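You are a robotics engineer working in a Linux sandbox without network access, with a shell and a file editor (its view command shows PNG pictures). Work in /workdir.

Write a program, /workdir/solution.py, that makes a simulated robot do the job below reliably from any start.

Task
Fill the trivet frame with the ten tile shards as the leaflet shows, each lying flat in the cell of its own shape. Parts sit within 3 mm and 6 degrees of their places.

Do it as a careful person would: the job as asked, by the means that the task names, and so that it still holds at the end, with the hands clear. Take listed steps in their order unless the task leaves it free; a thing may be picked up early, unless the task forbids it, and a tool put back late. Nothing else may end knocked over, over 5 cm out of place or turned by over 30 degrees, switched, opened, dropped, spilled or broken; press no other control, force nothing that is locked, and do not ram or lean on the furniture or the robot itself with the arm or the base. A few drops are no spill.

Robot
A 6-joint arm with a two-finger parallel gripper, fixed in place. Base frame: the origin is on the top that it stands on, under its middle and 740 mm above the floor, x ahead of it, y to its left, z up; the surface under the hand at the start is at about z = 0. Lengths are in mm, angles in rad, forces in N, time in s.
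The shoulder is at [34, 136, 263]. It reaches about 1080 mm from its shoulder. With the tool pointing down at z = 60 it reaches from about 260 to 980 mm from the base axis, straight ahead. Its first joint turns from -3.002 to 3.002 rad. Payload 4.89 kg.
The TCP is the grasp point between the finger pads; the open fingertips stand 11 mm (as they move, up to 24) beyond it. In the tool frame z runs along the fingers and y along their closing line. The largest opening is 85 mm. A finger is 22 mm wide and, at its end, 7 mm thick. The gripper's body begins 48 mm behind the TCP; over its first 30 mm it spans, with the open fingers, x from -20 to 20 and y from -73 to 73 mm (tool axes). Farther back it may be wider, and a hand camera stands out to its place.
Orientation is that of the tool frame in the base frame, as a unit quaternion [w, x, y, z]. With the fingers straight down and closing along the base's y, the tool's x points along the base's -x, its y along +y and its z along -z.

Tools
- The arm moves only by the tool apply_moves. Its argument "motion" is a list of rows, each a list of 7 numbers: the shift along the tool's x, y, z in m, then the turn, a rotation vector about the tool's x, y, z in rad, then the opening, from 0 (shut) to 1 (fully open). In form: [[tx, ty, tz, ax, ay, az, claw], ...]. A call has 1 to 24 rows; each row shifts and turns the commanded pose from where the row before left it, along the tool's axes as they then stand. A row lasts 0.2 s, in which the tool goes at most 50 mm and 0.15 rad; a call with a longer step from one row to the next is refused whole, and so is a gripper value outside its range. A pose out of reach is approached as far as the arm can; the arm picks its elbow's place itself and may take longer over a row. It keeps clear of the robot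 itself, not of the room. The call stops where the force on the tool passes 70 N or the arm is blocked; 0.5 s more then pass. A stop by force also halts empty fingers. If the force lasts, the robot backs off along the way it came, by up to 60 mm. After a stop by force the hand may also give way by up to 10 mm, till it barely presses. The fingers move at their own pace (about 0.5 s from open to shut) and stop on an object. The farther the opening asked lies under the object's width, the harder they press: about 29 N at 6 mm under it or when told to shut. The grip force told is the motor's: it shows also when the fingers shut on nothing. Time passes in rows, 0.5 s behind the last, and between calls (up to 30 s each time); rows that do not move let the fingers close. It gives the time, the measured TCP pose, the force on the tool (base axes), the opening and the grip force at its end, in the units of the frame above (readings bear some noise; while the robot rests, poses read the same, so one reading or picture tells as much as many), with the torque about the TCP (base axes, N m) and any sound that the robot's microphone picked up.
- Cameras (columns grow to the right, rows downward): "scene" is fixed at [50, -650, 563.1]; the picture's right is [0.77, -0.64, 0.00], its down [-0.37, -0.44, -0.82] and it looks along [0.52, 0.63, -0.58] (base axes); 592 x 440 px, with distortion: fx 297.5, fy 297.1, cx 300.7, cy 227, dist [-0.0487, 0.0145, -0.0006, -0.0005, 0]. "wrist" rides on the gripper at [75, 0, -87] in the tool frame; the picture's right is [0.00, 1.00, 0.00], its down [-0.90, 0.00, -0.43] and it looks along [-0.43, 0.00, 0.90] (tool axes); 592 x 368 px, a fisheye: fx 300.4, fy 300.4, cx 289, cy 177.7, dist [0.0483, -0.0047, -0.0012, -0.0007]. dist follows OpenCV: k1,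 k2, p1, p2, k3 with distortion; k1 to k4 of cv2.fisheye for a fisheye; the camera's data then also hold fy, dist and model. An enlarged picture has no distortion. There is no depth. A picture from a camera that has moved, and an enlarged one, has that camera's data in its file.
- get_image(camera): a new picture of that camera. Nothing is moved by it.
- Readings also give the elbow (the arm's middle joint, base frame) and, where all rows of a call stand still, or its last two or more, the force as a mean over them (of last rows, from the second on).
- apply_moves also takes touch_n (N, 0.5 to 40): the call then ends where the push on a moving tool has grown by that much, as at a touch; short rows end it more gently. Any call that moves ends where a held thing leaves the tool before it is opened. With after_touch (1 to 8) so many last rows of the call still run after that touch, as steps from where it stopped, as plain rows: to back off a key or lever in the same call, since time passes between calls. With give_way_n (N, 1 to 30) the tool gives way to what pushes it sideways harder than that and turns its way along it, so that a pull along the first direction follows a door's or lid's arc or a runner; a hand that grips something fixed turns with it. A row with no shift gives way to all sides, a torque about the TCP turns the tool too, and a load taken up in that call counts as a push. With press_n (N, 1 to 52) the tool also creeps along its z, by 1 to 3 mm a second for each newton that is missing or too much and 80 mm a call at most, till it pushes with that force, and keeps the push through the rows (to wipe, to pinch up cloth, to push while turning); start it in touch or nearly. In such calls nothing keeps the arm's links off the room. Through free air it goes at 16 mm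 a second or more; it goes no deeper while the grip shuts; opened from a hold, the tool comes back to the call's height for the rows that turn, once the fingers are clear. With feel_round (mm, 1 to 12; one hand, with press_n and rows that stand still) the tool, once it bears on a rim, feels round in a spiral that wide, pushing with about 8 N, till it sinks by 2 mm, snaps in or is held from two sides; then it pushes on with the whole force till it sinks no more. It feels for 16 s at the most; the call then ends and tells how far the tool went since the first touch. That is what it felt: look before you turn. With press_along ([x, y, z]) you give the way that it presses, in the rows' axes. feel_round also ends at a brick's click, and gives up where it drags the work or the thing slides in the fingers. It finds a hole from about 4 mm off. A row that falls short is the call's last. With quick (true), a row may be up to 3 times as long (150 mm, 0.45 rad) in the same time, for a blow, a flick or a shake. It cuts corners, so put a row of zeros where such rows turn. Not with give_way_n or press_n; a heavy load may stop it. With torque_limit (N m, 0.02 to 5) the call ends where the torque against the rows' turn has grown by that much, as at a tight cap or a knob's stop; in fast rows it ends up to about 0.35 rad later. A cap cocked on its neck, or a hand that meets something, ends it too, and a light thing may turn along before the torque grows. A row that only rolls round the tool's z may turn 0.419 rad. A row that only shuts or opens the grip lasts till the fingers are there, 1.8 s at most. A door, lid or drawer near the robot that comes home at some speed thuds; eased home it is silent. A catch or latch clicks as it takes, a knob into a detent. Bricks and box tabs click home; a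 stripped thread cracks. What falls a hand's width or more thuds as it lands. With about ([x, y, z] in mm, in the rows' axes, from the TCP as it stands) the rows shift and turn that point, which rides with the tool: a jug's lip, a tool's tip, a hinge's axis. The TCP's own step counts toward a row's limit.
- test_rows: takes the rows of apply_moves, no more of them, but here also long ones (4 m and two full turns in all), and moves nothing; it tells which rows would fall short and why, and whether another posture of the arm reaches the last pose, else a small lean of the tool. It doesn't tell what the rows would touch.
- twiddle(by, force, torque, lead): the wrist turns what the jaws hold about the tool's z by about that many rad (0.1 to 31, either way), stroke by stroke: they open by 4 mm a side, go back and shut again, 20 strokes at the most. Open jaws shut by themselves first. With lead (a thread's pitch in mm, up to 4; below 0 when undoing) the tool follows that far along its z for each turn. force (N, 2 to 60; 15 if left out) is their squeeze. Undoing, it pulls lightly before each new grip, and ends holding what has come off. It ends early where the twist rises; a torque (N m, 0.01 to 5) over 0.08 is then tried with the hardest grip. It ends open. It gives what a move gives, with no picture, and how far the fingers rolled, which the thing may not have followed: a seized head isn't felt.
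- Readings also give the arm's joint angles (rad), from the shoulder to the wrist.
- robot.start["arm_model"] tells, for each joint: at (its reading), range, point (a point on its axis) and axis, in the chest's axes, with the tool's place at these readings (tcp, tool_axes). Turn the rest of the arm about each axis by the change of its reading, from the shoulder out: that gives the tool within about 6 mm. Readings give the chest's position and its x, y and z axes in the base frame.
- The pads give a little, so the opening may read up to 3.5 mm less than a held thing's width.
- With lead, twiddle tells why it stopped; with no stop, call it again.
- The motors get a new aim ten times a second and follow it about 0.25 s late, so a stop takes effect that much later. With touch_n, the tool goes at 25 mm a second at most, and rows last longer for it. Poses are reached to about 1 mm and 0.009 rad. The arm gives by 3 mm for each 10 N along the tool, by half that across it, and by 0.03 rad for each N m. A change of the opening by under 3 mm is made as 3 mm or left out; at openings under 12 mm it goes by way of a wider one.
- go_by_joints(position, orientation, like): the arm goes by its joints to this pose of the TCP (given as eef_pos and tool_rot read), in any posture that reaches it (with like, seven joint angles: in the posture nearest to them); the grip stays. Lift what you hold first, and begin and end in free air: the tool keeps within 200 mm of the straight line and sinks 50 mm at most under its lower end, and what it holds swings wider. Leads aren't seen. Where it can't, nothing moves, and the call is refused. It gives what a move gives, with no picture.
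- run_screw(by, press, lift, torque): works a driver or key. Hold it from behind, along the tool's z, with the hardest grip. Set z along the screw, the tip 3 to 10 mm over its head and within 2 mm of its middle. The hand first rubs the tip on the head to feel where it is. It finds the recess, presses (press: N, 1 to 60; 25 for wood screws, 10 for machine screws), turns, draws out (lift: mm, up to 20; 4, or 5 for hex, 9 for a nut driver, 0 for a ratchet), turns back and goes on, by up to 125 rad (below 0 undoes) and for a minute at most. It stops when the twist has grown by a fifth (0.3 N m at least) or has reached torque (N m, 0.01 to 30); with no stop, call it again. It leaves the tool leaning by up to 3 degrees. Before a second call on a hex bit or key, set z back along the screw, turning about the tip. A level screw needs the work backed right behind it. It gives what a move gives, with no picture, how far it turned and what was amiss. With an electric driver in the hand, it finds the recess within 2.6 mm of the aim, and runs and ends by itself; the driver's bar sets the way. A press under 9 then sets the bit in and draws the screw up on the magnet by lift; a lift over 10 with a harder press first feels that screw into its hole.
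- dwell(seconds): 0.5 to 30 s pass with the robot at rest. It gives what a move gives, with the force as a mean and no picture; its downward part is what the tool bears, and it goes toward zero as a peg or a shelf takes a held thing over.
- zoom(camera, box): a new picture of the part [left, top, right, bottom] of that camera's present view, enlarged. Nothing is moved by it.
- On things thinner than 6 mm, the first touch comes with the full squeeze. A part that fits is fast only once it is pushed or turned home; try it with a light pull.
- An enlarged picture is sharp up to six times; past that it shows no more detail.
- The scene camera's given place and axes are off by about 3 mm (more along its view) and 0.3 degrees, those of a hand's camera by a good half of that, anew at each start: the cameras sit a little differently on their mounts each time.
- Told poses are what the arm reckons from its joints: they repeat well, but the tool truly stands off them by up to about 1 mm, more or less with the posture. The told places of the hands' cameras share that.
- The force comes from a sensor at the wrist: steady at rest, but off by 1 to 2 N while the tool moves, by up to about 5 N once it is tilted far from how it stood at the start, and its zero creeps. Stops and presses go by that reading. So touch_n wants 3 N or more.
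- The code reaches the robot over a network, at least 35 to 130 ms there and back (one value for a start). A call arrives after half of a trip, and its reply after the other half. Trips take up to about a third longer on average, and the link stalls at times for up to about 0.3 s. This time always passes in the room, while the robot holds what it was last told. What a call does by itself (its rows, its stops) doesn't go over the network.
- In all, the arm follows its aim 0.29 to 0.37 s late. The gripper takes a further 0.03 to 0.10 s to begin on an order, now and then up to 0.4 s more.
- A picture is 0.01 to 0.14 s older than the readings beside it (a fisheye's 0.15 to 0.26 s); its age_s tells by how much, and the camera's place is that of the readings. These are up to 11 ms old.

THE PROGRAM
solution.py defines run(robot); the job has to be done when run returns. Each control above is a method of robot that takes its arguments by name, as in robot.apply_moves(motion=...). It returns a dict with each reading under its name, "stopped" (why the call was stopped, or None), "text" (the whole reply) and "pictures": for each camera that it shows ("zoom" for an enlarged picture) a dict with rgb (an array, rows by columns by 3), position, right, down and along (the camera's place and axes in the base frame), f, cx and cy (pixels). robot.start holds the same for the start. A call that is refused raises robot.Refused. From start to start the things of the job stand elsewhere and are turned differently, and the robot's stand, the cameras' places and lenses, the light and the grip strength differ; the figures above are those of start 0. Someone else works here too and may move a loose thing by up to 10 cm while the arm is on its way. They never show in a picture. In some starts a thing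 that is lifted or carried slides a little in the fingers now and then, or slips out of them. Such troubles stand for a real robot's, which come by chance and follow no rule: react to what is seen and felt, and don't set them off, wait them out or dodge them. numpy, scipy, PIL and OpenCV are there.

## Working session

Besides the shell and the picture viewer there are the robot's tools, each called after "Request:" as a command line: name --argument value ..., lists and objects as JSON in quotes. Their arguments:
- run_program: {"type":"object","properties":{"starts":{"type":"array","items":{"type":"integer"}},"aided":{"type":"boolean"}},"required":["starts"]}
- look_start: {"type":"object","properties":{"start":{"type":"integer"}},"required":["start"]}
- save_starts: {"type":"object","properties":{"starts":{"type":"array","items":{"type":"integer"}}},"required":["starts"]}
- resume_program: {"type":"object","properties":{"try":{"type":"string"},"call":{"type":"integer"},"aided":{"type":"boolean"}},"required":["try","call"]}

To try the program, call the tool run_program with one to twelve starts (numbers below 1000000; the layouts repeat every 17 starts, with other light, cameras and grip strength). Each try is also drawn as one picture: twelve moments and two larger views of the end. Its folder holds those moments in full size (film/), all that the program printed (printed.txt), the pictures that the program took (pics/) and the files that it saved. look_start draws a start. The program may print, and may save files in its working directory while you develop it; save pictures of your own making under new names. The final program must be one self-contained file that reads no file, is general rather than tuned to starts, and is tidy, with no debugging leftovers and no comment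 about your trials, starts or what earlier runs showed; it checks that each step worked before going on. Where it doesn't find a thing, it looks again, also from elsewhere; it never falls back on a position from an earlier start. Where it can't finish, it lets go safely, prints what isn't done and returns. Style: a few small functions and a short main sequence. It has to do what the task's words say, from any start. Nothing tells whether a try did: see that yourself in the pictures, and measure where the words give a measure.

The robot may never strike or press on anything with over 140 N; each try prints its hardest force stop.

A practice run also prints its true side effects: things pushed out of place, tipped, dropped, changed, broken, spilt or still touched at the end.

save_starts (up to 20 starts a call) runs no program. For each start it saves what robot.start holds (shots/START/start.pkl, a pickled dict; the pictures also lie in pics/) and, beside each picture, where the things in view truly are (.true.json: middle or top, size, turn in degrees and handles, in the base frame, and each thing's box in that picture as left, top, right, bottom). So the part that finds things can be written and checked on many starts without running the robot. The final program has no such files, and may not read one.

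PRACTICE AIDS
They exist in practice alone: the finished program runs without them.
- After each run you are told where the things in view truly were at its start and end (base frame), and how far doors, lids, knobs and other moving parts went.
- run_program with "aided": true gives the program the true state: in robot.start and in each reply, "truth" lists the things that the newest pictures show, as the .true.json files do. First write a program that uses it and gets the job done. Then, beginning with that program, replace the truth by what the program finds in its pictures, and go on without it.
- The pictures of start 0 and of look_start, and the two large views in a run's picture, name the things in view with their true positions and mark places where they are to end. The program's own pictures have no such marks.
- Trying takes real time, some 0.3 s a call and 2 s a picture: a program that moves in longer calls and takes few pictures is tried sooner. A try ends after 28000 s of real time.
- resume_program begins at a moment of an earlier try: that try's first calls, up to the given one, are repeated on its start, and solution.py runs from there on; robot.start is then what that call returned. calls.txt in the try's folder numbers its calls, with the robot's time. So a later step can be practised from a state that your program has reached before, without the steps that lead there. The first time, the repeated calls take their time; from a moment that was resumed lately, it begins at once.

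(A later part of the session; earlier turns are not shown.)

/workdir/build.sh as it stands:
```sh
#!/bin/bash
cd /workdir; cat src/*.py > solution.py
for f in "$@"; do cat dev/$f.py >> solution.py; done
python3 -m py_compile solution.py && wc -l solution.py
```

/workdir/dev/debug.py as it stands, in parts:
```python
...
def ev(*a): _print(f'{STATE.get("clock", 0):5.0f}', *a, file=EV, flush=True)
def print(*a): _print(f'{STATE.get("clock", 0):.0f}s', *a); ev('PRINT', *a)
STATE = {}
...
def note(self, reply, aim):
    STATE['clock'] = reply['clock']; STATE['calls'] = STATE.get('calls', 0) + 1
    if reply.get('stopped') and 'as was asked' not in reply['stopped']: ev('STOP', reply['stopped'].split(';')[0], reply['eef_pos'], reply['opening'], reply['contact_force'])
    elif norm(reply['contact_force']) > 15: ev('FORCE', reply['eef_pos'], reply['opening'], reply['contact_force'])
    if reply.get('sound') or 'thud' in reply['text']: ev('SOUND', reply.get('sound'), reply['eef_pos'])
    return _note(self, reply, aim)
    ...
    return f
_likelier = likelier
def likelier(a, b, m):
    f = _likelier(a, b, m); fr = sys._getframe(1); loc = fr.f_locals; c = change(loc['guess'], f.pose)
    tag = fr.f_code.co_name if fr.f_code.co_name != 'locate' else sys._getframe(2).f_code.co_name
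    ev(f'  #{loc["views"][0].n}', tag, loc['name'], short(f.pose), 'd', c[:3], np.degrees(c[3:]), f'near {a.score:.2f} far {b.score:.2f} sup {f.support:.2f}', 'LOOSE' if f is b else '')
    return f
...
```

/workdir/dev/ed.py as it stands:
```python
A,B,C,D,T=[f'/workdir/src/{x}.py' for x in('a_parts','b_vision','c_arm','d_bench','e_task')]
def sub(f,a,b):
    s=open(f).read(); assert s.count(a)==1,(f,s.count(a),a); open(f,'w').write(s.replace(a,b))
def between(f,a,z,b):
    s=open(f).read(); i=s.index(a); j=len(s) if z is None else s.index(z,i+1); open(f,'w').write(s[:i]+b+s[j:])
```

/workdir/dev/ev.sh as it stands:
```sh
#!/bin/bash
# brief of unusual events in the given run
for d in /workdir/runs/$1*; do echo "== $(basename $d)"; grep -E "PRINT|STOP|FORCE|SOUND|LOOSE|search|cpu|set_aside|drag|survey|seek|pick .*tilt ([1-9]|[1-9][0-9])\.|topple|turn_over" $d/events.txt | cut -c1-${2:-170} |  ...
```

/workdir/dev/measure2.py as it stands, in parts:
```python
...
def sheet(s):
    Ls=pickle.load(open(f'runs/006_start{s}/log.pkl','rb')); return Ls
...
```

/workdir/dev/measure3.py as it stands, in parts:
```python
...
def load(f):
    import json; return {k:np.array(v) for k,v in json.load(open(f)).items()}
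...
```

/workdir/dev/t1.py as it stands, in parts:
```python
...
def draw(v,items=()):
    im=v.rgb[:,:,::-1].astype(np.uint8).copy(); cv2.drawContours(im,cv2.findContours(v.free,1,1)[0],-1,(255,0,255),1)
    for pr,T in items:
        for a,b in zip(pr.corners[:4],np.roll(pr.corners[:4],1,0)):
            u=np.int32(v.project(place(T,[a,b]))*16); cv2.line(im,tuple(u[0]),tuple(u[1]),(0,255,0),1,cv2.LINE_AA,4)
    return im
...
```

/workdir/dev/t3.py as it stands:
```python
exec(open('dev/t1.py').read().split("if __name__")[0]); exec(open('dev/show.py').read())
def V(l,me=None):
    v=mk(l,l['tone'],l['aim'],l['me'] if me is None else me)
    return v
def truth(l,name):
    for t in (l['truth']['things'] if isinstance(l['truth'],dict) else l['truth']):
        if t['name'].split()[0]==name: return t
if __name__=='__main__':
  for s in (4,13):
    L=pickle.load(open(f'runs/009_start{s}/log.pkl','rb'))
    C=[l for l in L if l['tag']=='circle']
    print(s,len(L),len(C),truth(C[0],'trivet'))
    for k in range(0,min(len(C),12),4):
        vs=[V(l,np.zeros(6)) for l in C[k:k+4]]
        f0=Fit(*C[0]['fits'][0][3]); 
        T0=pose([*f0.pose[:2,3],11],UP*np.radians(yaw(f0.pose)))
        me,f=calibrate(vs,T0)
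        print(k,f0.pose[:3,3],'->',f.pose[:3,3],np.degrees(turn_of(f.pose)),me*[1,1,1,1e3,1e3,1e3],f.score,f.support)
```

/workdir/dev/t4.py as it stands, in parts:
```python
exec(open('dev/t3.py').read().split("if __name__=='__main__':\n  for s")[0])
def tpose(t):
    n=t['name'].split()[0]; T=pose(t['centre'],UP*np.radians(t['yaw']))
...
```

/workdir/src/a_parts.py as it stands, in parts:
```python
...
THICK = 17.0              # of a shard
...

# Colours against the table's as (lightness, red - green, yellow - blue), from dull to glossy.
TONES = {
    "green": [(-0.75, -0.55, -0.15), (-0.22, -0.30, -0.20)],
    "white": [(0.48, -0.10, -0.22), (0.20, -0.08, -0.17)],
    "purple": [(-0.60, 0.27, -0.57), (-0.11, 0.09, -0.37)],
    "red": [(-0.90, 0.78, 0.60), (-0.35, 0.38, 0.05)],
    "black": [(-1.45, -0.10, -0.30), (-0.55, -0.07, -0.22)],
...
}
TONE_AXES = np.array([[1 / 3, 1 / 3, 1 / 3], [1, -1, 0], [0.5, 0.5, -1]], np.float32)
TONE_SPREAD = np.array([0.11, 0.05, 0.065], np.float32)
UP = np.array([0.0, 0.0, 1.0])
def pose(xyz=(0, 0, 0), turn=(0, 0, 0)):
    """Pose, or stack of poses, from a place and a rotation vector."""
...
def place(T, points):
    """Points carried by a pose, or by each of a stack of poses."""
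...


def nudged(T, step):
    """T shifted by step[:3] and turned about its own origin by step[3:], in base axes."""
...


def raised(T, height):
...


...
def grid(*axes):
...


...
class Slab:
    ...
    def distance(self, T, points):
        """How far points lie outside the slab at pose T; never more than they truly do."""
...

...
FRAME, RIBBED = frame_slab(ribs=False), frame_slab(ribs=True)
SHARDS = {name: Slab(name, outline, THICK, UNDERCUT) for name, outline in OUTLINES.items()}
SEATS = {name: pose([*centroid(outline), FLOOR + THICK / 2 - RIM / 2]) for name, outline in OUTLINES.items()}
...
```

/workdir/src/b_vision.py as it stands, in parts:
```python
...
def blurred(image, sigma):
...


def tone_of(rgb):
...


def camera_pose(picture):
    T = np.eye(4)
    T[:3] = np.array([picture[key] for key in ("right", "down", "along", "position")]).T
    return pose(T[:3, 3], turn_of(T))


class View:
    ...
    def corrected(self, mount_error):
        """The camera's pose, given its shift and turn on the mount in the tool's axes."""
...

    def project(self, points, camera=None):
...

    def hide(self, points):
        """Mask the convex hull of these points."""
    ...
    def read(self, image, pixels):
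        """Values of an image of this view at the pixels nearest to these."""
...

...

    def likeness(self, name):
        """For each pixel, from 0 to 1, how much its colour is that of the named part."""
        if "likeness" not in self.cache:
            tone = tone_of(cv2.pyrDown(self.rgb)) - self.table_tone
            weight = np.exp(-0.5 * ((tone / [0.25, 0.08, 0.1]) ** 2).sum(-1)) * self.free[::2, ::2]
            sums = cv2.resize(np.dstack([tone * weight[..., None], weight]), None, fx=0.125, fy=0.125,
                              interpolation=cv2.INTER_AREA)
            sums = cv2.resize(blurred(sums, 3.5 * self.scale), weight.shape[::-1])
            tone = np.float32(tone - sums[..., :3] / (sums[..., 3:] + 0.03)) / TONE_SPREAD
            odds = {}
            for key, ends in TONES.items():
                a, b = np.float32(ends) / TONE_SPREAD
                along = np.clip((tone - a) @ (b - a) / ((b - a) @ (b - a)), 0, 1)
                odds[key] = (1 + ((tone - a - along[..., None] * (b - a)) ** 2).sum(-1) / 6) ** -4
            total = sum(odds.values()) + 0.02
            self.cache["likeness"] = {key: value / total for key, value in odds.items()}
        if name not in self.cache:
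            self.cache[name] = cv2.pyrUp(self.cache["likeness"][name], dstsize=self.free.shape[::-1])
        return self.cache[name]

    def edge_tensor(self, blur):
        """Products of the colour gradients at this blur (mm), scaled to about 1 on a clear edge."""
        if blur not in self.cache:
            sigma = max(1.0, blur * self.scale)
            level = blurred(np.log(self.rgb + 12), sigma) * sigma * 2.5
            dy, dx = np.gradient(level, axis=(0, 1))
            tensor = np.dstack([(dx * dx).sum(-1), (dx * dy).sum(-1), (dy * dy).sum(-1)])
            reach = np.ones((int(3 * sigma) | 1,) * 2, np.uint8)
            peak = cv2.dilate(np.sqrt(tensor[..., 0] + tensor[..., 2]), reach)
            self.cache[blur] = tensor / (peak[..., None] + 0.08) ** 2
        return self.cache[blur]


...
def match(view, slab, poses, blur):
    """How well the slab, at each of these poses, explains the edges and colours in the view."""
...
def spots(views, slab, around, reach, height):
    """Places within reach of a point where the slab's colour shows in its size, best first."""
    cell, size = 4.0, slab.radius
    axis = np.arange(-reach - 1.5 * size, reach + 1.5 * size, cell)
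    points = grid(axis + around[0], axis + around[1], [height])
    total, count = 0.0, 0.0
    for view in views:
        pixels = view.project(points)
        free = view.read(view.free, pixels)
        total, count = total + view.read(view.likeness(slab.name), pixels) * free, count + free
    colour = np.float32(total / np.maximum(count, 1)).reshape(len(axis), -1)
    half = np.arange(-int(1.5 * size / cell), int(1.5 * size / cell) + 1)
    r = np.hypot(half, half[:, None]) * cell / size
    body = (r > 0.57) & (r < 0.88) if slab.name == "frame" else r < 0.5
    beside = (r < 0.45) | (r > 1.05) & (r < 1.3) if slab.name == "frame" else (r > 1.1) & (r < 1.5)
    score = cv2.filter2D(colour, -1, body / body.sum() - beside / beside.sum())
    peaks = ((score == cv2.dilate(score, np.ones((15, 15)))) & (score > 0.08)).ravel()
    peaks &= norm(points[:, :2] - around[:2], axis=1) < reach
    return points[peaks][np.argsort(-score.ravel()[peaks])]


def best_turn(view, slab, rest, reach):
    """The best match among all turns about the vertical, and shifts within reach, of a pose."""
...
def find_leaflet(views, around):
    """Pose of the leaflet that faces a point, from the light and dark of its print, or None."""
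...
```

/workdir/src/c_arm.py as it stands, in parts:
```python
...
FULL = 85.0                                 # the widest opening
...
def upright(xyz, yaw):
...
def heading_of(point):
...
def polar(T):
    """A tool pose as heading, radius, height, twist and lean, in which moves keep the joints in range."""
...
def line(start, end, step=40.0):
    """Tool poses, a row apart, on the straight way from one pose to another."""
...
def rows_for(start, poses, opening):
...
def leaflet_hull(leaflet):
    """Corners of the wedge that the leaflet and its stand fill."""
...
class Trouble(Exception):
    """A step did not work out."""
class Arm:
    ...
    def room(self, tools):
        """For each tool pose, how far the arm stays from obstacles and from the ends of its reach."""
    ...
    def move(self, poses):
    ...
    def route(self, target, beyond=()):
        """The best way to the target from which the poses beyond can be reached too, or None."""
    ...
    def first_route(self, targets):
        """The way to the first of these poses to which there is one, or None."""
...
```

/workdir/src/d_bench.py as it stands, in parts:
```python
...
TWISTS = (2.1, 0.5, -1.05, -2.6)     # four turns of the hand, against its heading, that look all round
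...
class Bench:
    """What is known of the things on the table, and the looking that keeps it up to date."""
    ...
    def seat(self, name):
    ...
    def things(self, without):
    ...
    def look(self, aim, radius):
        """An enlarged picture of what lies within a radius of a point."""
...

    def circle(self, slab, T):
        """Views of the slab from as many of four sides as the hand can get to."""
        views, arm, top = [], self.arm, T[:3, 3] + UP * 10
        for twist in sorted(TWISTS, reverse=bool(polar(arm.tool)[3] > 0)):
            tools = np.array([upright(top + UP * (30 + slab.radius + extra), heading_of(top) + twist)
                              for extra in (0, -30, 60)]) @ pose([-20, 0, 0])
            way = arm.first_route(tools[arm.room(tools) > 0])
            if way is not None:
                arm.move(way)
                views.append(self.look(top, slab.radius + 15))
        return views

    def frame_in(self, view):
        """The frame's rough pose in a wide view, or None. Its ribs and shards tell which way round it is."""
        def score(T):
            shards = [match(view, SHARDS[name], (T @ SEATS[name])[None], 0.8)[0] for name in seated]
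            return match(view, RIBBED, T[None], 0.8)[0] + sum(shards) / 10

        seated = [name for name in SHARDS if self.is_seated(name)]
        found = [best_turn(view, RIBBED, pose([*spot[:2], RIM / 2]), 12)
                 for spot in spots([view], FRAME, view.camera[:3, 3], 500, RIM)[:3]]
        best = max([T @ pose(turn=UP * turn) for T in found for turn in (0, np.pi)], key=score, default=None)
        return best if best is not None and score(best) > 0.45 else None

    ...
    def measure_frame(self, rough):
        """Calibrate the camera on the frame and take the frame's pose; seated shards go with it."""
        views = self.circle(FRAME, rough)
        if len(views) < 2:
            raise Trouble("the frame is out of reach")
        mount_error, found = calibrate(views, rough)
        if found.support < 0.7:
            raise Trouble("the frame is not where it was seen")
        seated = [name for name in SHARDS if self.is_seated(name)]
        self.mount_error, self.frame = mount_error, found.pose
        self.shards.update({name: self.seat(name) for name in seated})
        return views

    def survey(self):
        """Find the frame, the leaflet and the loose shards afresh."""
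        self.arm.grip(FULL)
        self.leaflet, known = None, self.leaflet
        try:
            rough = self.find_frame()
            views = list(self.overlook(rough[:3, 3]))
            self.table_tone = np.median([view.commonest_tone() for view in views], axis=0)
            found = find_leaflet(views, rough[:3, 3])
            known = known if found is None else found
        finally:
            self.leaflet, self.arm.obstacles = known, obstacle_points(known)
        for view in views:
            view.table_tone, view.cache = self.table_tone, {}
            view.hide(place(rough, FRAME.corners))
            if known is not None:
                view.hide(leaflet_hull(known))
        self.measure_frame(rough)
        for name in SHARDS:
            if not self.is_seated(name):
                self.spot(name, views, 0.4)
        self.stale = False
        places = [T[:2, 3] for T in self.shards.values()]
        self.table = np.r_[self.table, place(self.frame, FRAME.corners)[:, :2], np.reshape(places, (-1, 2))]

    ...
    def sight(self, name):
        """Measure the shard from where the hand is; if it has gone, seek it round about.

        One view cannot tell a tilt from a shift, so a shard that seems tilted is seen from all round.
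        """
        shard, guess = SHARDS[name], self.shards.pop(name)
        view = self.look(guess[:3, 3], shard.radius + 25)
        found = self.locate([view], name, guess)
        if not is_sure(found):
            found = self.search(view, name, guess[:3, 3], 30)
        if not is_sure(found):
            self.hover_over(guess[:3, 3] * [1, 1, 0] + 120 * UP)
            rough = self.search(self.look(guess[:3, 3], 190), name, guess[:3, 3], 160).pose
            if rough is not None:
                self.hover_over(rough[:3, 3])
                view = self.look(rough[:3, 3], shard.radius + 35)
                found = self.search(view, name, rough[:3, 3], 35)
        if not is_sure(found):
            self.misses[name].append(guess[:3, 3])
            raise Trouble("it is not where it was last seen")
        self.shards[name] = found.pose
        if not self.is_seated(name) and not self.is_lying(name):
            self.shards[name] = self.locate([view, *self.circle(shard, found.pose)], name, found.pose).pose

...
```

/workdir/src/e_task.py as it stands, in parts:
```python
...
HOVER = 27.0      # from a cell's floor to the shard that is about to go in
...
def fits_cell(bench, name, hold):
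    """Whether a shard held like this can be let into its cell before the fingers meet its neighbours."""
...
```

View /workdir/view/a.png

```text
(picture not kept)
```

```bash
cd /workdir; sed -n 3p runs/011_start1/events.txt; cat > dev/t8.py <<'E'
exec(open('dev/t4.py').read().split("if __name__=='__main__':\n  rng")[0]); exec(open('src/c_arm.py').read())
def survey_views(L):
    k=next(i for i,l in enumerate(L) if l['tag']=='circle'); l2=L[k]; vs=[mk(l,l2['tone'],l['aim']) for l in L[k-4:k]]; F=L[k+4]['frame'] if L[k+4]['frame'] is not None else L[k+8]['frame']
    for v in vs:
        v.hide(place(F,FRAME.corners))
        if l2['leaflet'] is not None: v.hide(leaflet_hull(l2['leaflet']))
    return vs,F
if __name__=='__main__':
    L=pickle.load(open(f'runs/{sys.argv[1]}/log.pkl','rb')); vs,F=survey_views(L); n=sys.argv[2]; shard=SHARDS[n]
    for spot in spots(vs,shard,F[:3,3],700,12)[:6]:
        ring = spot + grid([-1, 1], [-1, 1], [0]) * shard.radius * 0.7
        seeing = [view for view in vs if view.read(view.free, view.project(ring)).all()]
        print(spot,len(seeing),[np.round([match(o,shard,best_turn(v,shard,pose([*spot[:2],THICK/2]),9)[None],.8)[0] for o in seeing],2) for v in seeing[:2]],
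          [ (v.read(tone_of(blurred(v.rgb,2)),v.project(spot[None]))[0]-v.table_tone) for v in seeing])
    sheet([draw(v) for v in vs]+[cv2.cvtColor(np.uint8(255*v.likeness(n).clip(0,1)),8) for v in vs],'view/a.png',4,480)
E
python3 dev/t8.py 011_start1 black
```

```text
   36 green [ 498. -168.] -127; white [  28. -272.] 128; purple [ 192. -866.] -125; red [ 346. -740.] -122; yellow [ 427. -328.] 62; grey [ 239. -642.] 17; pink [ 236. -530.] 115; orange [ 268. -163.] 131; blue [ 156. -728.] 115;
[1034.8  -329.27   12.  ] 0 [] []
[1006.8  -221.27   12.  ] 1 [array([0.35])] [array([-0.78, -0.09, -0.16], dtype=float32)]
[1010.8  -421.27   12.  ] 0 [] []
[ 166.8  -713.27   12.  ] 2 [array([0.36, 0.33]), array([0.31, 0.46])] [array([-0.82, -0.26, -0.58], dtype=float32), array([-0.6 , -0.34, -0.66], dtype=float32)]
```

View /workdir/view/a.png

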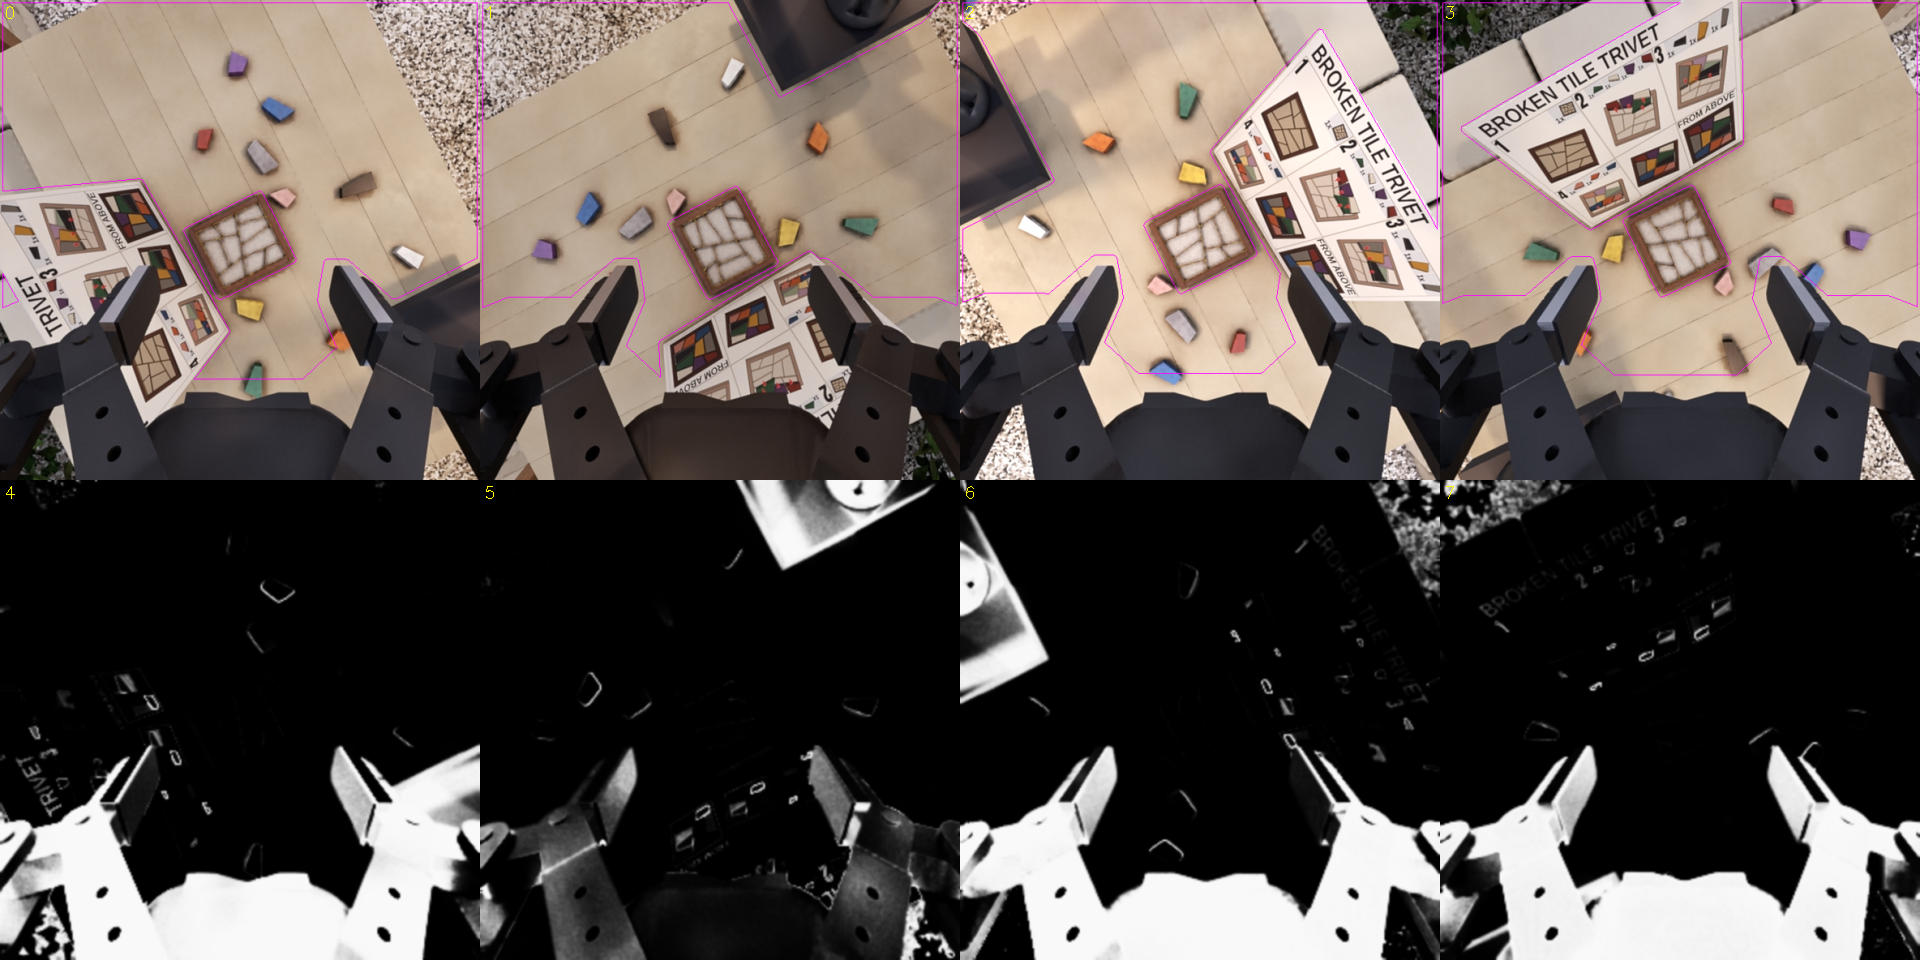

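```bash
cd /workdir && cat > dev/tones.py <<'E'
exec(open('dev/t8.py').read().split("if __name__=='__main__':\n    L=pickle.load(open(f'runs/{sys.argv[1]}/log.pkl','rb')); vs,F")[0])
def local_tone(v):
    tone = tone_of(cv2.pyrDown(v.rgb)) - v.table_tone
    weight = np.exp(-0.5 * ((tone / [0.25, 0.08, 0.1]) ** 2).sum(-1)) * v.free[::2, ::2]
    sums = cv2.resize(np.dstack([tone * weight[..., None], weight]), None, fx=0.125, fy=0.125, interpolation=cv2.INTER_AREA)
    sums = cv2.resize(blurred(sums, 3.5 * v.scale), weight.shape[::-1])
    return tone - sums[..., :3] / (sums[..., 3:] + 0.03)
if __name__=='__main__':
  import os
  R=pickle.load(open('dev/tones.pkl','rb')) if os.path.exists('dev/tones.pkl') else {}
  for f in sorted(glob.glob('runs/0[0-9][0-9]_*/log.pkl')):
    run=f.split('/')[1]
    if run in R or run<'009': continue
    L=pickle.load(open(f,'rb')); R[run]=[]; t0=next(l['tone'] for l in L if l['tag']=='circle')
    for i,l in enumerate(L[:110]):
        if not l['truth']: continue
        v=mk(l,t0,l['aim'],l['me']); lt=local_tone(v)
        if l['leaflet'] is not None: v.hide(leaflet_hull(l['leaflet']))
        for n in list(SHARDS)+['frame']:
            t=truth(l,'trivet' if n=='frame' else n)
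            if not t or t['tilt']>5: continue
            if n=='frame': pts=place(pose(t['centre'],UP*np.radians(t['yaw'])),FRAME.inner)
            else: pts=place(tpose(t),SHARDS[n].inner*[.7,.7,1])
            u=v.project(pts)
            if not v.read(v.free,u).all(): continue
            R[run].append((n,i,l['tag'],np.median(v.read(lt,u/2),0),v.read(v.likeness(n),u).mean()))
  pickle.dump(R,open('dev/tones.pkl','wb'))
  for n in list(SHARDS)+['frame']:
    for run,r in R.items():
        x=[e for e in r if e[0]==n]
        if not x: continue
        lk=np.array([e[4] for e in x]); w=x[np.argmin(lk)]
        if lk.min()<0.45: print(n,run,len(x),'med %.2f min %.2f'%(np.median(lk),lk.min()),w[1:3],w[3])
E
python3 dev/tones.py
```

```text
green 011_start1 34 med 0.94 min 0.07 (83, 'check_frame') [-0.1  -0.09  0.02]
green 011_start12 24 med 0.87 min 0.37 (21, 'circle') [-0.33 -0.3   0.03]
green 011_start14 17 med 0.94 min 0.12 (10, 'measure_hold') [-0.46 -0.16  0.03]
white 010_start4 17 med 0.95 min 0.40 (15, 'measure_hold') [ 0.11 -0.13 -0.27]
white 011_start1 38 med 0.85 min 0.35 (15, 'measure_hold') [ 0.14 -0.03 -0.09]
purple 009_start13 15 med 0.95 min 0.40 (28, 'check_frame') [-0.3   0.29  0.02]
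purple 010_start13 21 med 0.94 min 0.40 (28, 'check_frame') [-0.17  0.28 -0.  ]
purple 010_start4 20 med 0.93 min 0.23 (40, 'measure_hold') [0.01 0.05 0.27]
purple 011_start1 33 med 0.88 min 0.09 (29, 'measure_hold') [-0.2   0.18 -0.14]
purple 011_start12 22 med 0.92 min 0.34 (72, 'check_frame') [-0.14 -0.01 -0.56]
purple 011_start14 20 med 0.92 min 0.09 (48, 'check_frame') [0.07 0.08 0.3 ]
purple 011_start16 25 med 0.92 min 0.32 (43, 'check_frame') [-0.    0.06  0.2 ]
purple 011_start5 27 med 0.94 min 0.13 (41, 'check_frame') [0.11 0.03 0.25]
red 009_start13 18 med 0.85 min 0.01 (27, 'measure_hold') [-0.34  0.16 -0.1 ]
red 009_start4 14 med 0.92 min 0.29 (35, 'measure_hold') [-0.63  0.31 -0.05]
red 010_start13 23 med 0.81 min 0.00 (44, 'check_frame') [ 0.08 -0.09 -0.23]
red 010_start4 21 med 0.92 min 0.27 (25, 'measure_hold') [-0.59  0.26 -0.08]
red 011_start1 36 med 0.95 min 0.41 (36, 'measure_hold') [-0.64  0.33 -0.01]
red 011_start12 22 med 0.90 min 0.00 (49, 'check_frame') [-0.1  -0.16 -0.33]
red 011_start14 28 med 0.83 min 0.00 (57, 'check_frame') [-0.19 -0.03 -0.13]
red 011_start16 28 med 0.88 min 0.16 (32, 'measure_hold') [-0.8   0.37  0.02]
red 011_start5 21 med 0.89 min 0.37 (29, 'check_frame') [-0.59  0.34  0.03]
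red 011_start6 25 med 0.81 min 0.00 (48, 'check_frame') [ 0.11 -0.07 -0.2 ]
black 009_start13 9 med 0.94 min 0.23 (99, 'check_frame') [-0.31 -0.11 -0.29]
black 009_start4 17 med 0.49 min 0.44 (50, 'sight') [-0.45 -0.15 -0.37]
black 010_start13 21 med 0.94 min 0.38 (6, 'circle') [-0.35 -0.11 -0.28]
black 011_start1 32 med 0.12 min 0.00 (1, 'overlook') [-0.59  0.11  0.07]
black 011_start12 17 med 0.80 min 0.30 (0, 'overlook') [-0.48 -0.18 -0.38]
black 011_start14 20 med 0.75 min 0.15 (63, 'measure_hold') [-1.28  0.05 -0.05]
black 011_start6 21 med 0.93 min 0.19 (62, 'circle') [-0.33 -0.11 -0.24]
grey 010_start4 16 med 0.82 min 0.38 (45, 'measure_hold') [-0.12 -0.01 -0.08]
grey 011_start1 24 med 0.70 min 0.06 (89, 'circle') [-0.05 -0.01 -0.06]
grey 011_start14 20 med 0.85 min 0.31 (84, 'circle') [ 0.04 -0.03 -0.11]
grey 011_start5 17 med 0.77 min 0.39 (54, 'measure_hold') [-0.13 -0.02 -0.11]
grey 011_start6 17 med 0.68 min 0.45 (50, 'sight') [ 0.17 -0.08 -0.2 ]
pink 010_start13 17 med 0.89 min 0.28 (48, 'measure_hold') [-0.23  0.18 -0.05]
pink 010_start4 16 med 0.89 min 0.16 (16, 'check_frame') [ 0.36 -0.03 -0.16]
pink 011_start12 19 med 0.90 min 0.36 (57, 'measure_hold') [-0.15  0.11 -0.15]
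pink 011_start14 20 med 0.88 min 0.37 (63, 'measure_hold') [-0.25  0.2  -0.04]
pink 011_start16 15 med 0.88 min 0.36 (62, 'measure_hold') [-0.23  0.2  -0.03]
pink 011_start5 18 med 0.89 min 0.42 (62, 'measure_hold') [-0.2   0.21 -0.  ]
pink 011_start6 27 med 0.88 min 0.41 (57, 'check_frame') [-0.2   0.23  0.04]
orange 010_start13 16 med 0.88 min 0.43 (60, 'measure_hold') [-0.01  0.13 -0.03]
orange 010_start4 14 med 0.94 min 0.24 (53, 'measure_hold') [-0.28  0.28  0.11]
orange 011_start1 20 med 0.94 min 0.37 (99, 'measure_hold') [-0.33  0.27  0.13]
orange 011_start14 24 med 0.88 min 0.16 (66, 'measure_hold') [-0.27  0.26  0.08]
orange 011_start16 17 med 0.90 min 0.41 (68, 'measure_hold') [-0.2   0.28  0.1 ]
orange 011_start5 17 med 0.95 min 0.43 (72, 'measure_hold') [-0.17 -0.05 -0.25]
```

```bash
cd /workdir && cat > dev/tplot.py <<'E'
exec(open('dev/t1.py').read().split("if __name__")[0])
R=pickle.load(open('dev/tones.pkl','rb')); names=list(SHARDS)+['frame']
COL=dict(green=(60,160,60),white=(200,200,200),purple=(200,60,140),red=(40,40,220),black=(0,0,0),yellow=(0,200,220),grey=(120,120,120),pink=(200,150,255),orange=(0,130,255),blue=(220,100,0),frame=(30,70,120),table=(150,200,200))
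ims=[]
for ax,ay,sx,sy,ox,oy in ((2,1,480,560,470,560),(2,0,480,400,470,260)):
    im=np.full((950,950,3),255,np.uint8); P=lambda t:(int(ox+sx*t[ax]),int(oy-sy*t[ay]))
    cv2.line(im,(ox,0),(ox,950),(200,200,200)); cv2.line(im,(0,oy),(950,oy),(200,200,200))
    for run,r in R.items():
        for n,i,tag,t,lk in r:
            if tag in('check_frame','measure_hold'): continue
            cv2.circle(im,P(t),4 if run.endswith('start1') else 2,COL[n],1 if run.endswith('start1') else -1,cv2.LINE_AA)
    for n,e in TONES.items():
        for b in e[1:]: cv2.line(im,P(e[0]),P(b),COL[n],2,cv2.LINE_AA)
    ims.append(im)
cv2.imwrite('view/a.png',np.hstack(ims))
for n in names:
    x=np.array([e[3] for e in R['011_start1'] if e[0]==n and e[2] not in('check_frame','measure_hold')]); print(n,np.median(x,0),x[np.argmax(x[:,0])])
E
python3 dev/tplot.py
```

```text
green [-0.52 -0.45 -0.09] [-0.27 -0.38 -0.21]
white [ 0.31 -0.09 -0.16] [ 0.34 -0.09 -0.16]
purple [-0.33  0.28 -0.46] [-0.19  0.19 -0.4 ]
red [-0.54  0.61  0.31] [-0.3   0.49  0.19]
black [-0.86  0.06 -0.07] [-0.53  0.1   0.06]
yellow [-0.06  0.06  0.58] [0.02 0.06 0.59]
grey [-0.03 -0.05 -0.16] [ 0.05 -0.07 -0.2 ]
pink [ 0.06  0.1  -0.03] [ 0.14  0.05 -0.08]
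orange [-0.22  0.39  0.53] [-0.08  0.23  0.25]
blue [-0.28 -0.35 -0.62] [-0.19 -0.37 -0.63]
frame [-0.69  0.28  0.22] [-0.6   0.28  0.22]
```

View /workdir/view/a.png

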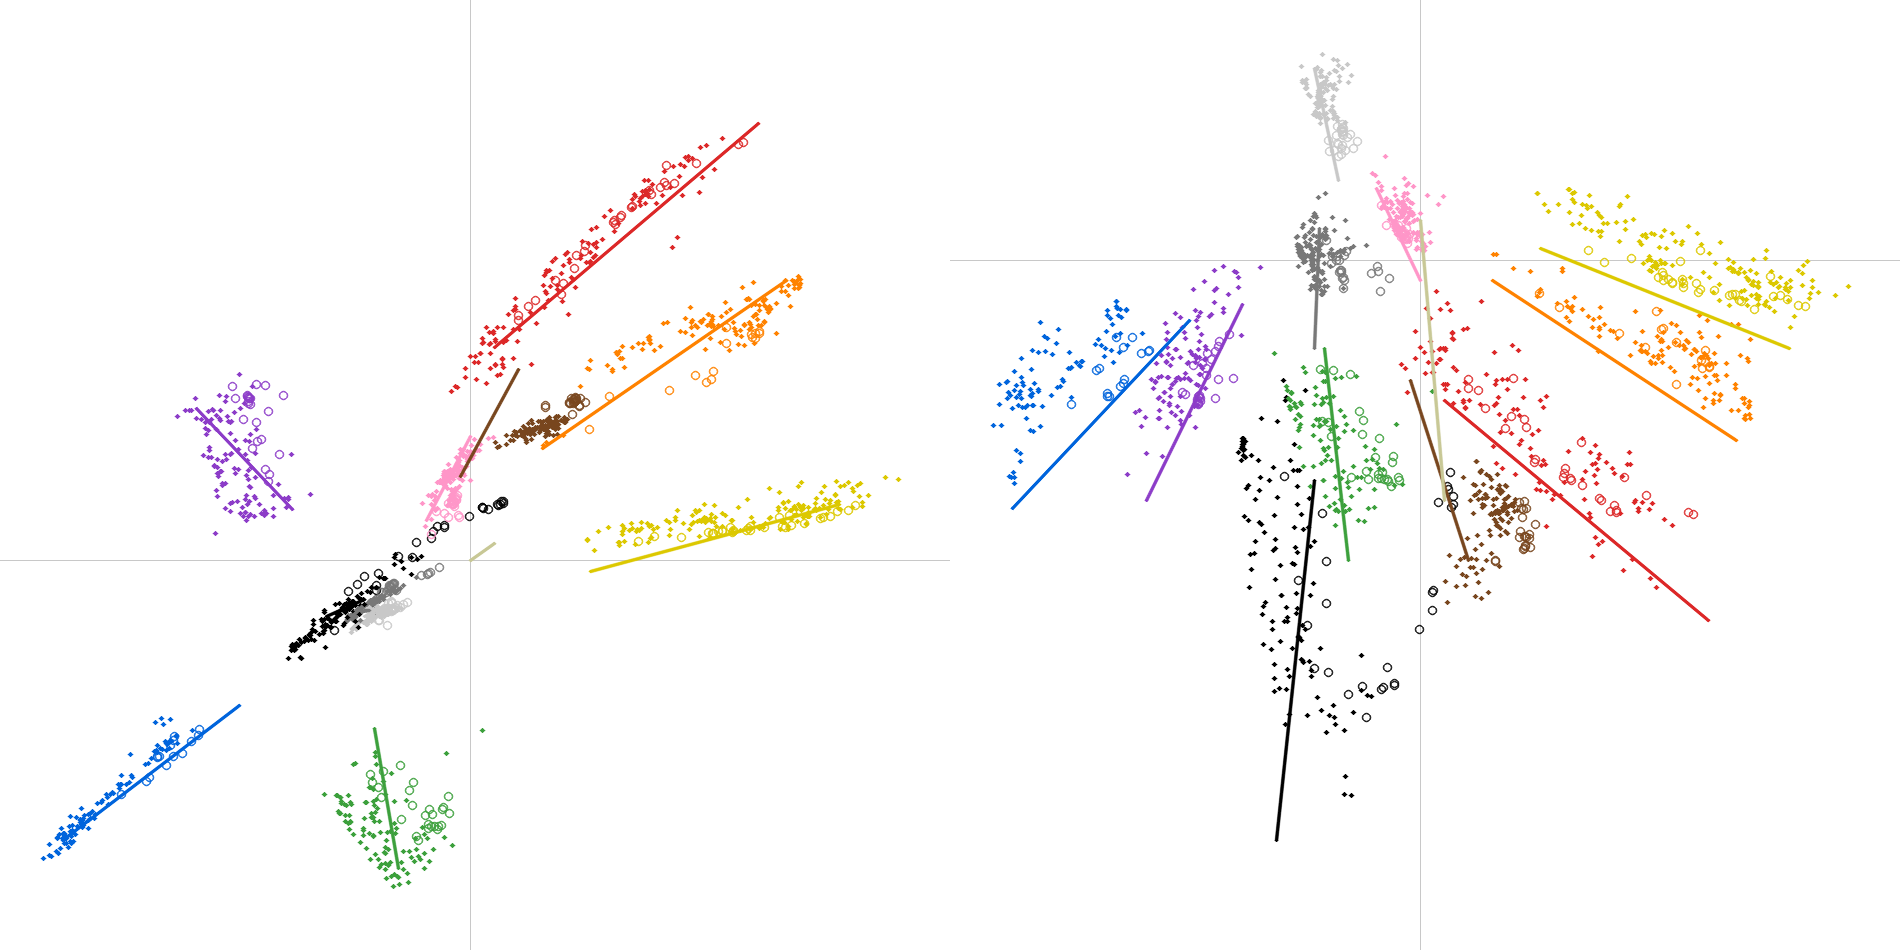

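```bash
cd /workdir && python3 - <<'E'
exec(open('/workdir/dev/ed.py').read())
between(A,'# Colours against','TONE_AXES','''# Colours against the table's as (lightness, red - green, yellow - blue). The glaze mirrors its
# surroundings, so each colour ranges along a line through these points.
TONES = {
    "green": [(-0.50, -0.42, -0.06), (-0.68, -0.56, -0.16), (-0.22, -0.34, -0.23)],
    "white": [(0.50, -0.10, -0.22), (0.22, -0.07, -0.16)],
    "purple": [(-0.35, 0.29, -0.44), (-0.50, 0.26, -0.57), (-0.05, 0.08, -0.40)],
    "red": [(-0.85, 0.78, 0.57), (-0.20, 0.38, 0.03), (-0.65, 0.36, -0.02)],
    "black": [(-0.42, -0.14, -0.33), (-1.35, -0.06, -0.20), (-0.62, 0.09, 0.04)],
    "yellow": [(-0.16, 0.10, 0.80), (0.12, 0.02, 0.25)],
    "grey": [(-0.20, -0.09, -0.22), (0.10, -0.09, -0.22), (-0.05, -0.05, -0.14)],
    "pink": [(-0.15, 0.22, 0.00), (0.20, 0.09, -0.07)],
    "orange": [(-0.42, 0.49, 0.67), (-0.02, 0.26, 0.16)],
    "blue": [(-0.58, -0.52, -0.86), (-0.12, -0.28, -0.52)],
    "frame": [(-0.85, 0.30, 0.12), (-0.62, 0.27, 0.20), (-0.35, 0.17, 0.00)],
    "table": [(-0.55, 0.03, 0.05), (0.10, 0.00, 0.00)],
}
''')
sub(B,'''def camera_pose(''','''def odds_of(tone, line):
    """How likely each of these tones is for a thing whose colour ranges along a line."""
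    tone, line, misses = tone / TONE_SPREAD, np.float32(line) / TONE_SPREAD, []
    for a, b in zip(line, line[1:]):
        along = np.clip((tone - a) @ (b - a) / ((b - a) @ (b - a)), 0, 1)
        misses.append(((tone - a - along[..., None] * (b - a)) ** 2).sum(-1))
    return (1 + np.min(misses, axis=0) / 6) ** -4


def camera_pose(''')
between(B,'    def likeness(','    def edge_tensor(','''    def likeness(self, name):
        """For each pixel, from 0 to 1, how much its colour is that of the named part.

        The name "odd" stands for what looks neither like the lit table nor like any shard.
        """
        def plain(tone):
            return np.exp(-0.5 * ((tone / [0.25, 0.08, 0.1]) ** 2).sum(-1))

        if "likeness" not in self.cache:
            tone = tone_of(cv2.pyrDown(self.rgb)) - self.table_tone
            weight = plain(tone) * self.free[::2, ::2]
            sums = cv2.resize(np.dstack([tone * weight[..., None], weight]), None, fx=0.125, fy=0.125,
                              interpolation=cv2.INTER_AREA)
            sums = cv2.resize(blurred(sums, 3.5 * self.scale), weight.shape[::-1])
            tone = np.float32(tone - sums[..., :3] / (sums[..., 3:] + 0.03))
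            odds = {key: odds_of(tone, line) for key, line in TONES.items()}
            odds["odd"] = (odds["table"] + odds["frame"] + 0.02) * np.float32(1 - plain(1.5 * tone))
            total = sum(odds[key] for key in TONES) + 0.02
            self.cache["likeness"] = {key: value / total for key, value in odds.items()}
        if name not in self.cache:
            self.cache[name] = cv2.pyrUp(self.cache["likeness"][name], dstsize=self.free.shape[::-1])
        return self.cache[name]

''')
sub(B,'''        free = view.read(view.free, pixels)
        total, count = total + view.read(view.likeness(slab.name), pixels) * free, count + free
''','''        free = view.read(view.free, pixels)
        colour = view.read(view.likeness(slab.name) + 0.25 * view.likeness("odd"), pixels)
        total, count = total + colour * free, count + free
''')
between(D,'    def circle(','    def frame_in(','''    def circle(self, slab, T, heights):
        """Views of the slab from these heights over it, on as many of four sides as the hand can get to."""
        views, arm, top = [], self.arm, T[:3, 3] + UP * 10
        for twist in sorted(TWISTS, reverse=bool(polar(arm.tool)[3] > 0)):
            for height in sorted(heights, key=lambda height: abs(top[2] + height - arm.tool[2, 3])):
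                tools = upright(top + UP * height, heading_of(top) + twist + np.array([0, 0.3, -0.3]))
                tools = tools @ pose([height / 4 - 60 if slab is FRAME else -20, 0, 0]) 
                way = arm.first_route(tools[arm.room(tools) > 0])
                if way is not None:
                    arm.move(way)
                    views.append(self.look(top, slab.radius + 15))
        return views

''')
sub(D,"self.circle(FRAME, rough)","self.circle(FRAME, rough, (170, 85))")
sub(D,"self.circle(shard, found.pose)","self.circle(shard, found.pose, [80])")
E
cat > dev/t9.py <<'E'
exec(open('dev/t8.py').read().split("if __name__=='__main__':\n    L=pickle.load(open(f'runs/{sys.argv[1]}/log.pkl','rb')); vs,F")[0]); exec(open('src/d_bench.py').read())
for f in sorted(glob.glob('runs/006_*/log.pkl')+glob.glob('runs/01[0-9]_*/log.pkl')):
    s=int(f.split('start')[1].split('/')[0]); L=pickle.load(open(f,'rb')); T=things(s); b=Bench.__new__(Bench); b.shards={}; b.misses={n:[] for n in SHARDS}; b.frame=None
    F=pose(T['trivet']['centre'],UP*np.radians(T['trivet']['yaw'])); lf=T.get('leaflet')
    L=L[1:] if '006' in f else L[:next(i for i,l in enumerate(L) if l['tag']=='circle')]
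    v0=mk(L[0]); r=b.frame_in(v0); L=L[-4:]
    tone=np.median([mk(l).table_tone for l in L],0); vs=[mk(l,tone) for l in L]; lp=find_leaflet(vs,F[:3,3]); b.frame=F
    for v in vs:
        v.hide(place(F,FRAME.corners))
        if lp is not None: v.hide(leaflet_hull(lp))
    out=[]
    for n in SHARDS:
        b.spot(n,vs,0.4)
        if n not in b.shards: out.append((n,'none')); continue
        G=tpose(dict(T[n],foot_top_z=[0,17])); e=err(b.shards[n],G); sc=[match(v,SHARDS[n],b.shards[n][None],.8)[0] for v in vs if v.read(v.free,v.project(place(G,SHARDS[n].inner))).all()]
        if norm(e[:2])>6 or abs(e[5])>6 or np.mean(sc)<.55: out.append((n,e[[0,1,5]].round(),np.round(sc,2)))
    print(f.split('/')[1],len(L),'frame',None if r is None else err(r,F)[[0,1,5]].round(),lp is not None,out)
E
python3 dev/t9.py 2>&1 | tail -40
```

```text
006_start1 3 frame [-3.  0.  1.] True [('white', array([-8.,  1., -0.]), array([0.62, 0.93])), ('black', array([-3., -1., -4.]), array([0.63, 0.34])), ('blue', array([-6., -1., -1.]), array([0.64, 0.92]))]
006_start10 3 frame [-4.  1.  0.] True []
006_start12 3 frame [-1.  1.  0.] True []
006_start14 3 frame [-4. -2. -0.] True []
006_start16 3 frame [-2.  1.  0.] True []
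006_start2 3 frame [-4. -1.  0.] True []
006_start21 3 frame [-4.  0. -0.] True []
006_start25 3 frame [-4. -1.  1.] True []
006_start28 3 frame [ 5.  1. -1.] True []
006_start30 3 frame [-1. -2. -0.] True []
006_start6 3 frame [-4. -3. -0.] True [('black', array([  6.,   2., 163.]), array([0.59, 0.53, 0.56]))]
006_start9 3 frame [ 2.  1. -0.] True []
010_start13 4 frame [ 4. -2. -1.] True []
010_start4 4 frame [2. 1. 0.] True []
011_start1 4 frame [-4. -4.  0.] True [('purple', array([-5., -3., -1.]), array([0.91, 0.65, 0.73])), ('grey', array([-6., -3.,  1.]), array([0.91, 0.59, 0.63])), ('blue', array([-5., -3., -1.]), array([0.93, 0.66]))]
011_start12 4 frame [-3. -1.  1.] True []
011_start14 4 frame [ 1.  1. -1.] True []
011_start16 4 frame [1. 1. 1.] True []
011_start5 4 frame [-3.  1. -0.] True []
011_start6 4 frame [ 1. -4.  0.] True []
```

```bash
cd /workdir && python3 - <<'E'
exec(open('/workdir/dev/ed.py').read())
sub(D,"                tools = tools @ pose([height / 4 - 60 if slab is FRAME else -20, 0, 0]) \n","")
sub(D,'''        for view in views:
            view.table_tone, view.cache = self.table_tone, {}
            view.hide(place(rough, FRAME.corners))
            if known is not None:
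                view.hide(leaflet_hull(known))
        self.measure_frame(rough)
''','''        self.measure_frame(rough)
        for view in views:
            view.camera, view.table_tone, view.cache = view.corrected(self.mount_error), self.table_tone, {}
            view.hide(place(self.frame, FRAME.corners))
            if known is not None:
                view.hide(leaflet_hull(known))
''')
sub('/workdir/dev/debug.py',"""'LOOSE' if f is b else '')""","""'LOOSE' if f is b else '', truly(loc['name']))""")
sub('/workdir/dev/debug.py',"_likelier = likelier\n","""_likelier = likelier
def truly(name):
    t = STATE.get('truth') or []; t = [x for x in (t['things'] if isinstance(t, dict) else t) if x['name'].startswith(name)]
    return f"T{t[0]['tilt']}{[round(z) for z in t[0]['foot_top_z']]}" if t else ''
""")
E
cat > dev/faults.py <<'E'


# ---- fault injection: starts 1xx misplace, 2xx drop anywhere, 3xx drop near the frame's edge
import os
START = int(os.getcwd().split('start')[1]); MODE = START // 100; RNG = np.random.default_rng(START); DONE = set()
_check = Bench.check_frame
def check_frame(self, name, hold):
    F = _check(self, name, hold)
    if MODE == 1 and name not in DONE:
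        DONE.add(name); a, d = RNG.uniform(0, 7), RNG.uniform(2.5, 6); step = [d * np.cos(a), d * np.sin(a), 0, 0, 0, RNG.normal() * 0.05]
        ev('FAULT', name, np.array(step) * [1, 1, 1, 1, 1, 57]); return nudged(F @ SEATS[name], step) @ inv(SEATS[name])
    return F
Bench.check_frame = check_frame
_insert = insert
def insert(bench):
    arm, (name, hold) = bench.arm, bench.held
    if MODE in (2, 3) and name not in DONE and fits_cell(bench, name, hold):
        DONE.add(name); way = arm.route(raised(bench.seat(name) @ inv(hold), HOVER))
        way = np.concatenate([line(a, b, 46) for a, b in zip([arm.aim, *way], way)])
        d = FRAME.distance(bench.frame, (way @ hold)[:, :3, 3] * [1, 1, 0] + UP * 11)
        k = RNG.integers(max(0, np.argmax(d < 60) - 1), len(way)) if MODE == 2 else max(0, np.argmax(d < RNG.uniform(-5, 35)) - 1)
        way = np.r_[way[:k + 2], way[:k + 2][-1:]]; rows = rows_for(arm.aim, way, arm.asked); arm.asked = arm.opening + 9
        for r in rows[min(k, len(rows) - 2):]: r[6] = arm.asked / FULL
        for i in range(0, len(rows), 24): arm.note(bench.robot.apply_moves(motion=rows[i:i + 24]), None)
        ev('FAULT drop', name, arm.tool[:3, 3], round(d[min(k + 1, len(d) - 1)])); raise Trouble('dropped on purpose')
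    return _insert(bench)
E
sed -i 's/PRINT|STOP/PRINT|FAULT|STOP/' dev/ev.sh; ./build.sh debug faults; python3 -c "print([(s,s%17) for s in (102,109,111,207,214,321)])"
```

```text
1322 solution.py
[(102, 0), (109, 7), (111, 9), (207, 3), (214, 10), (321, 15)]
```

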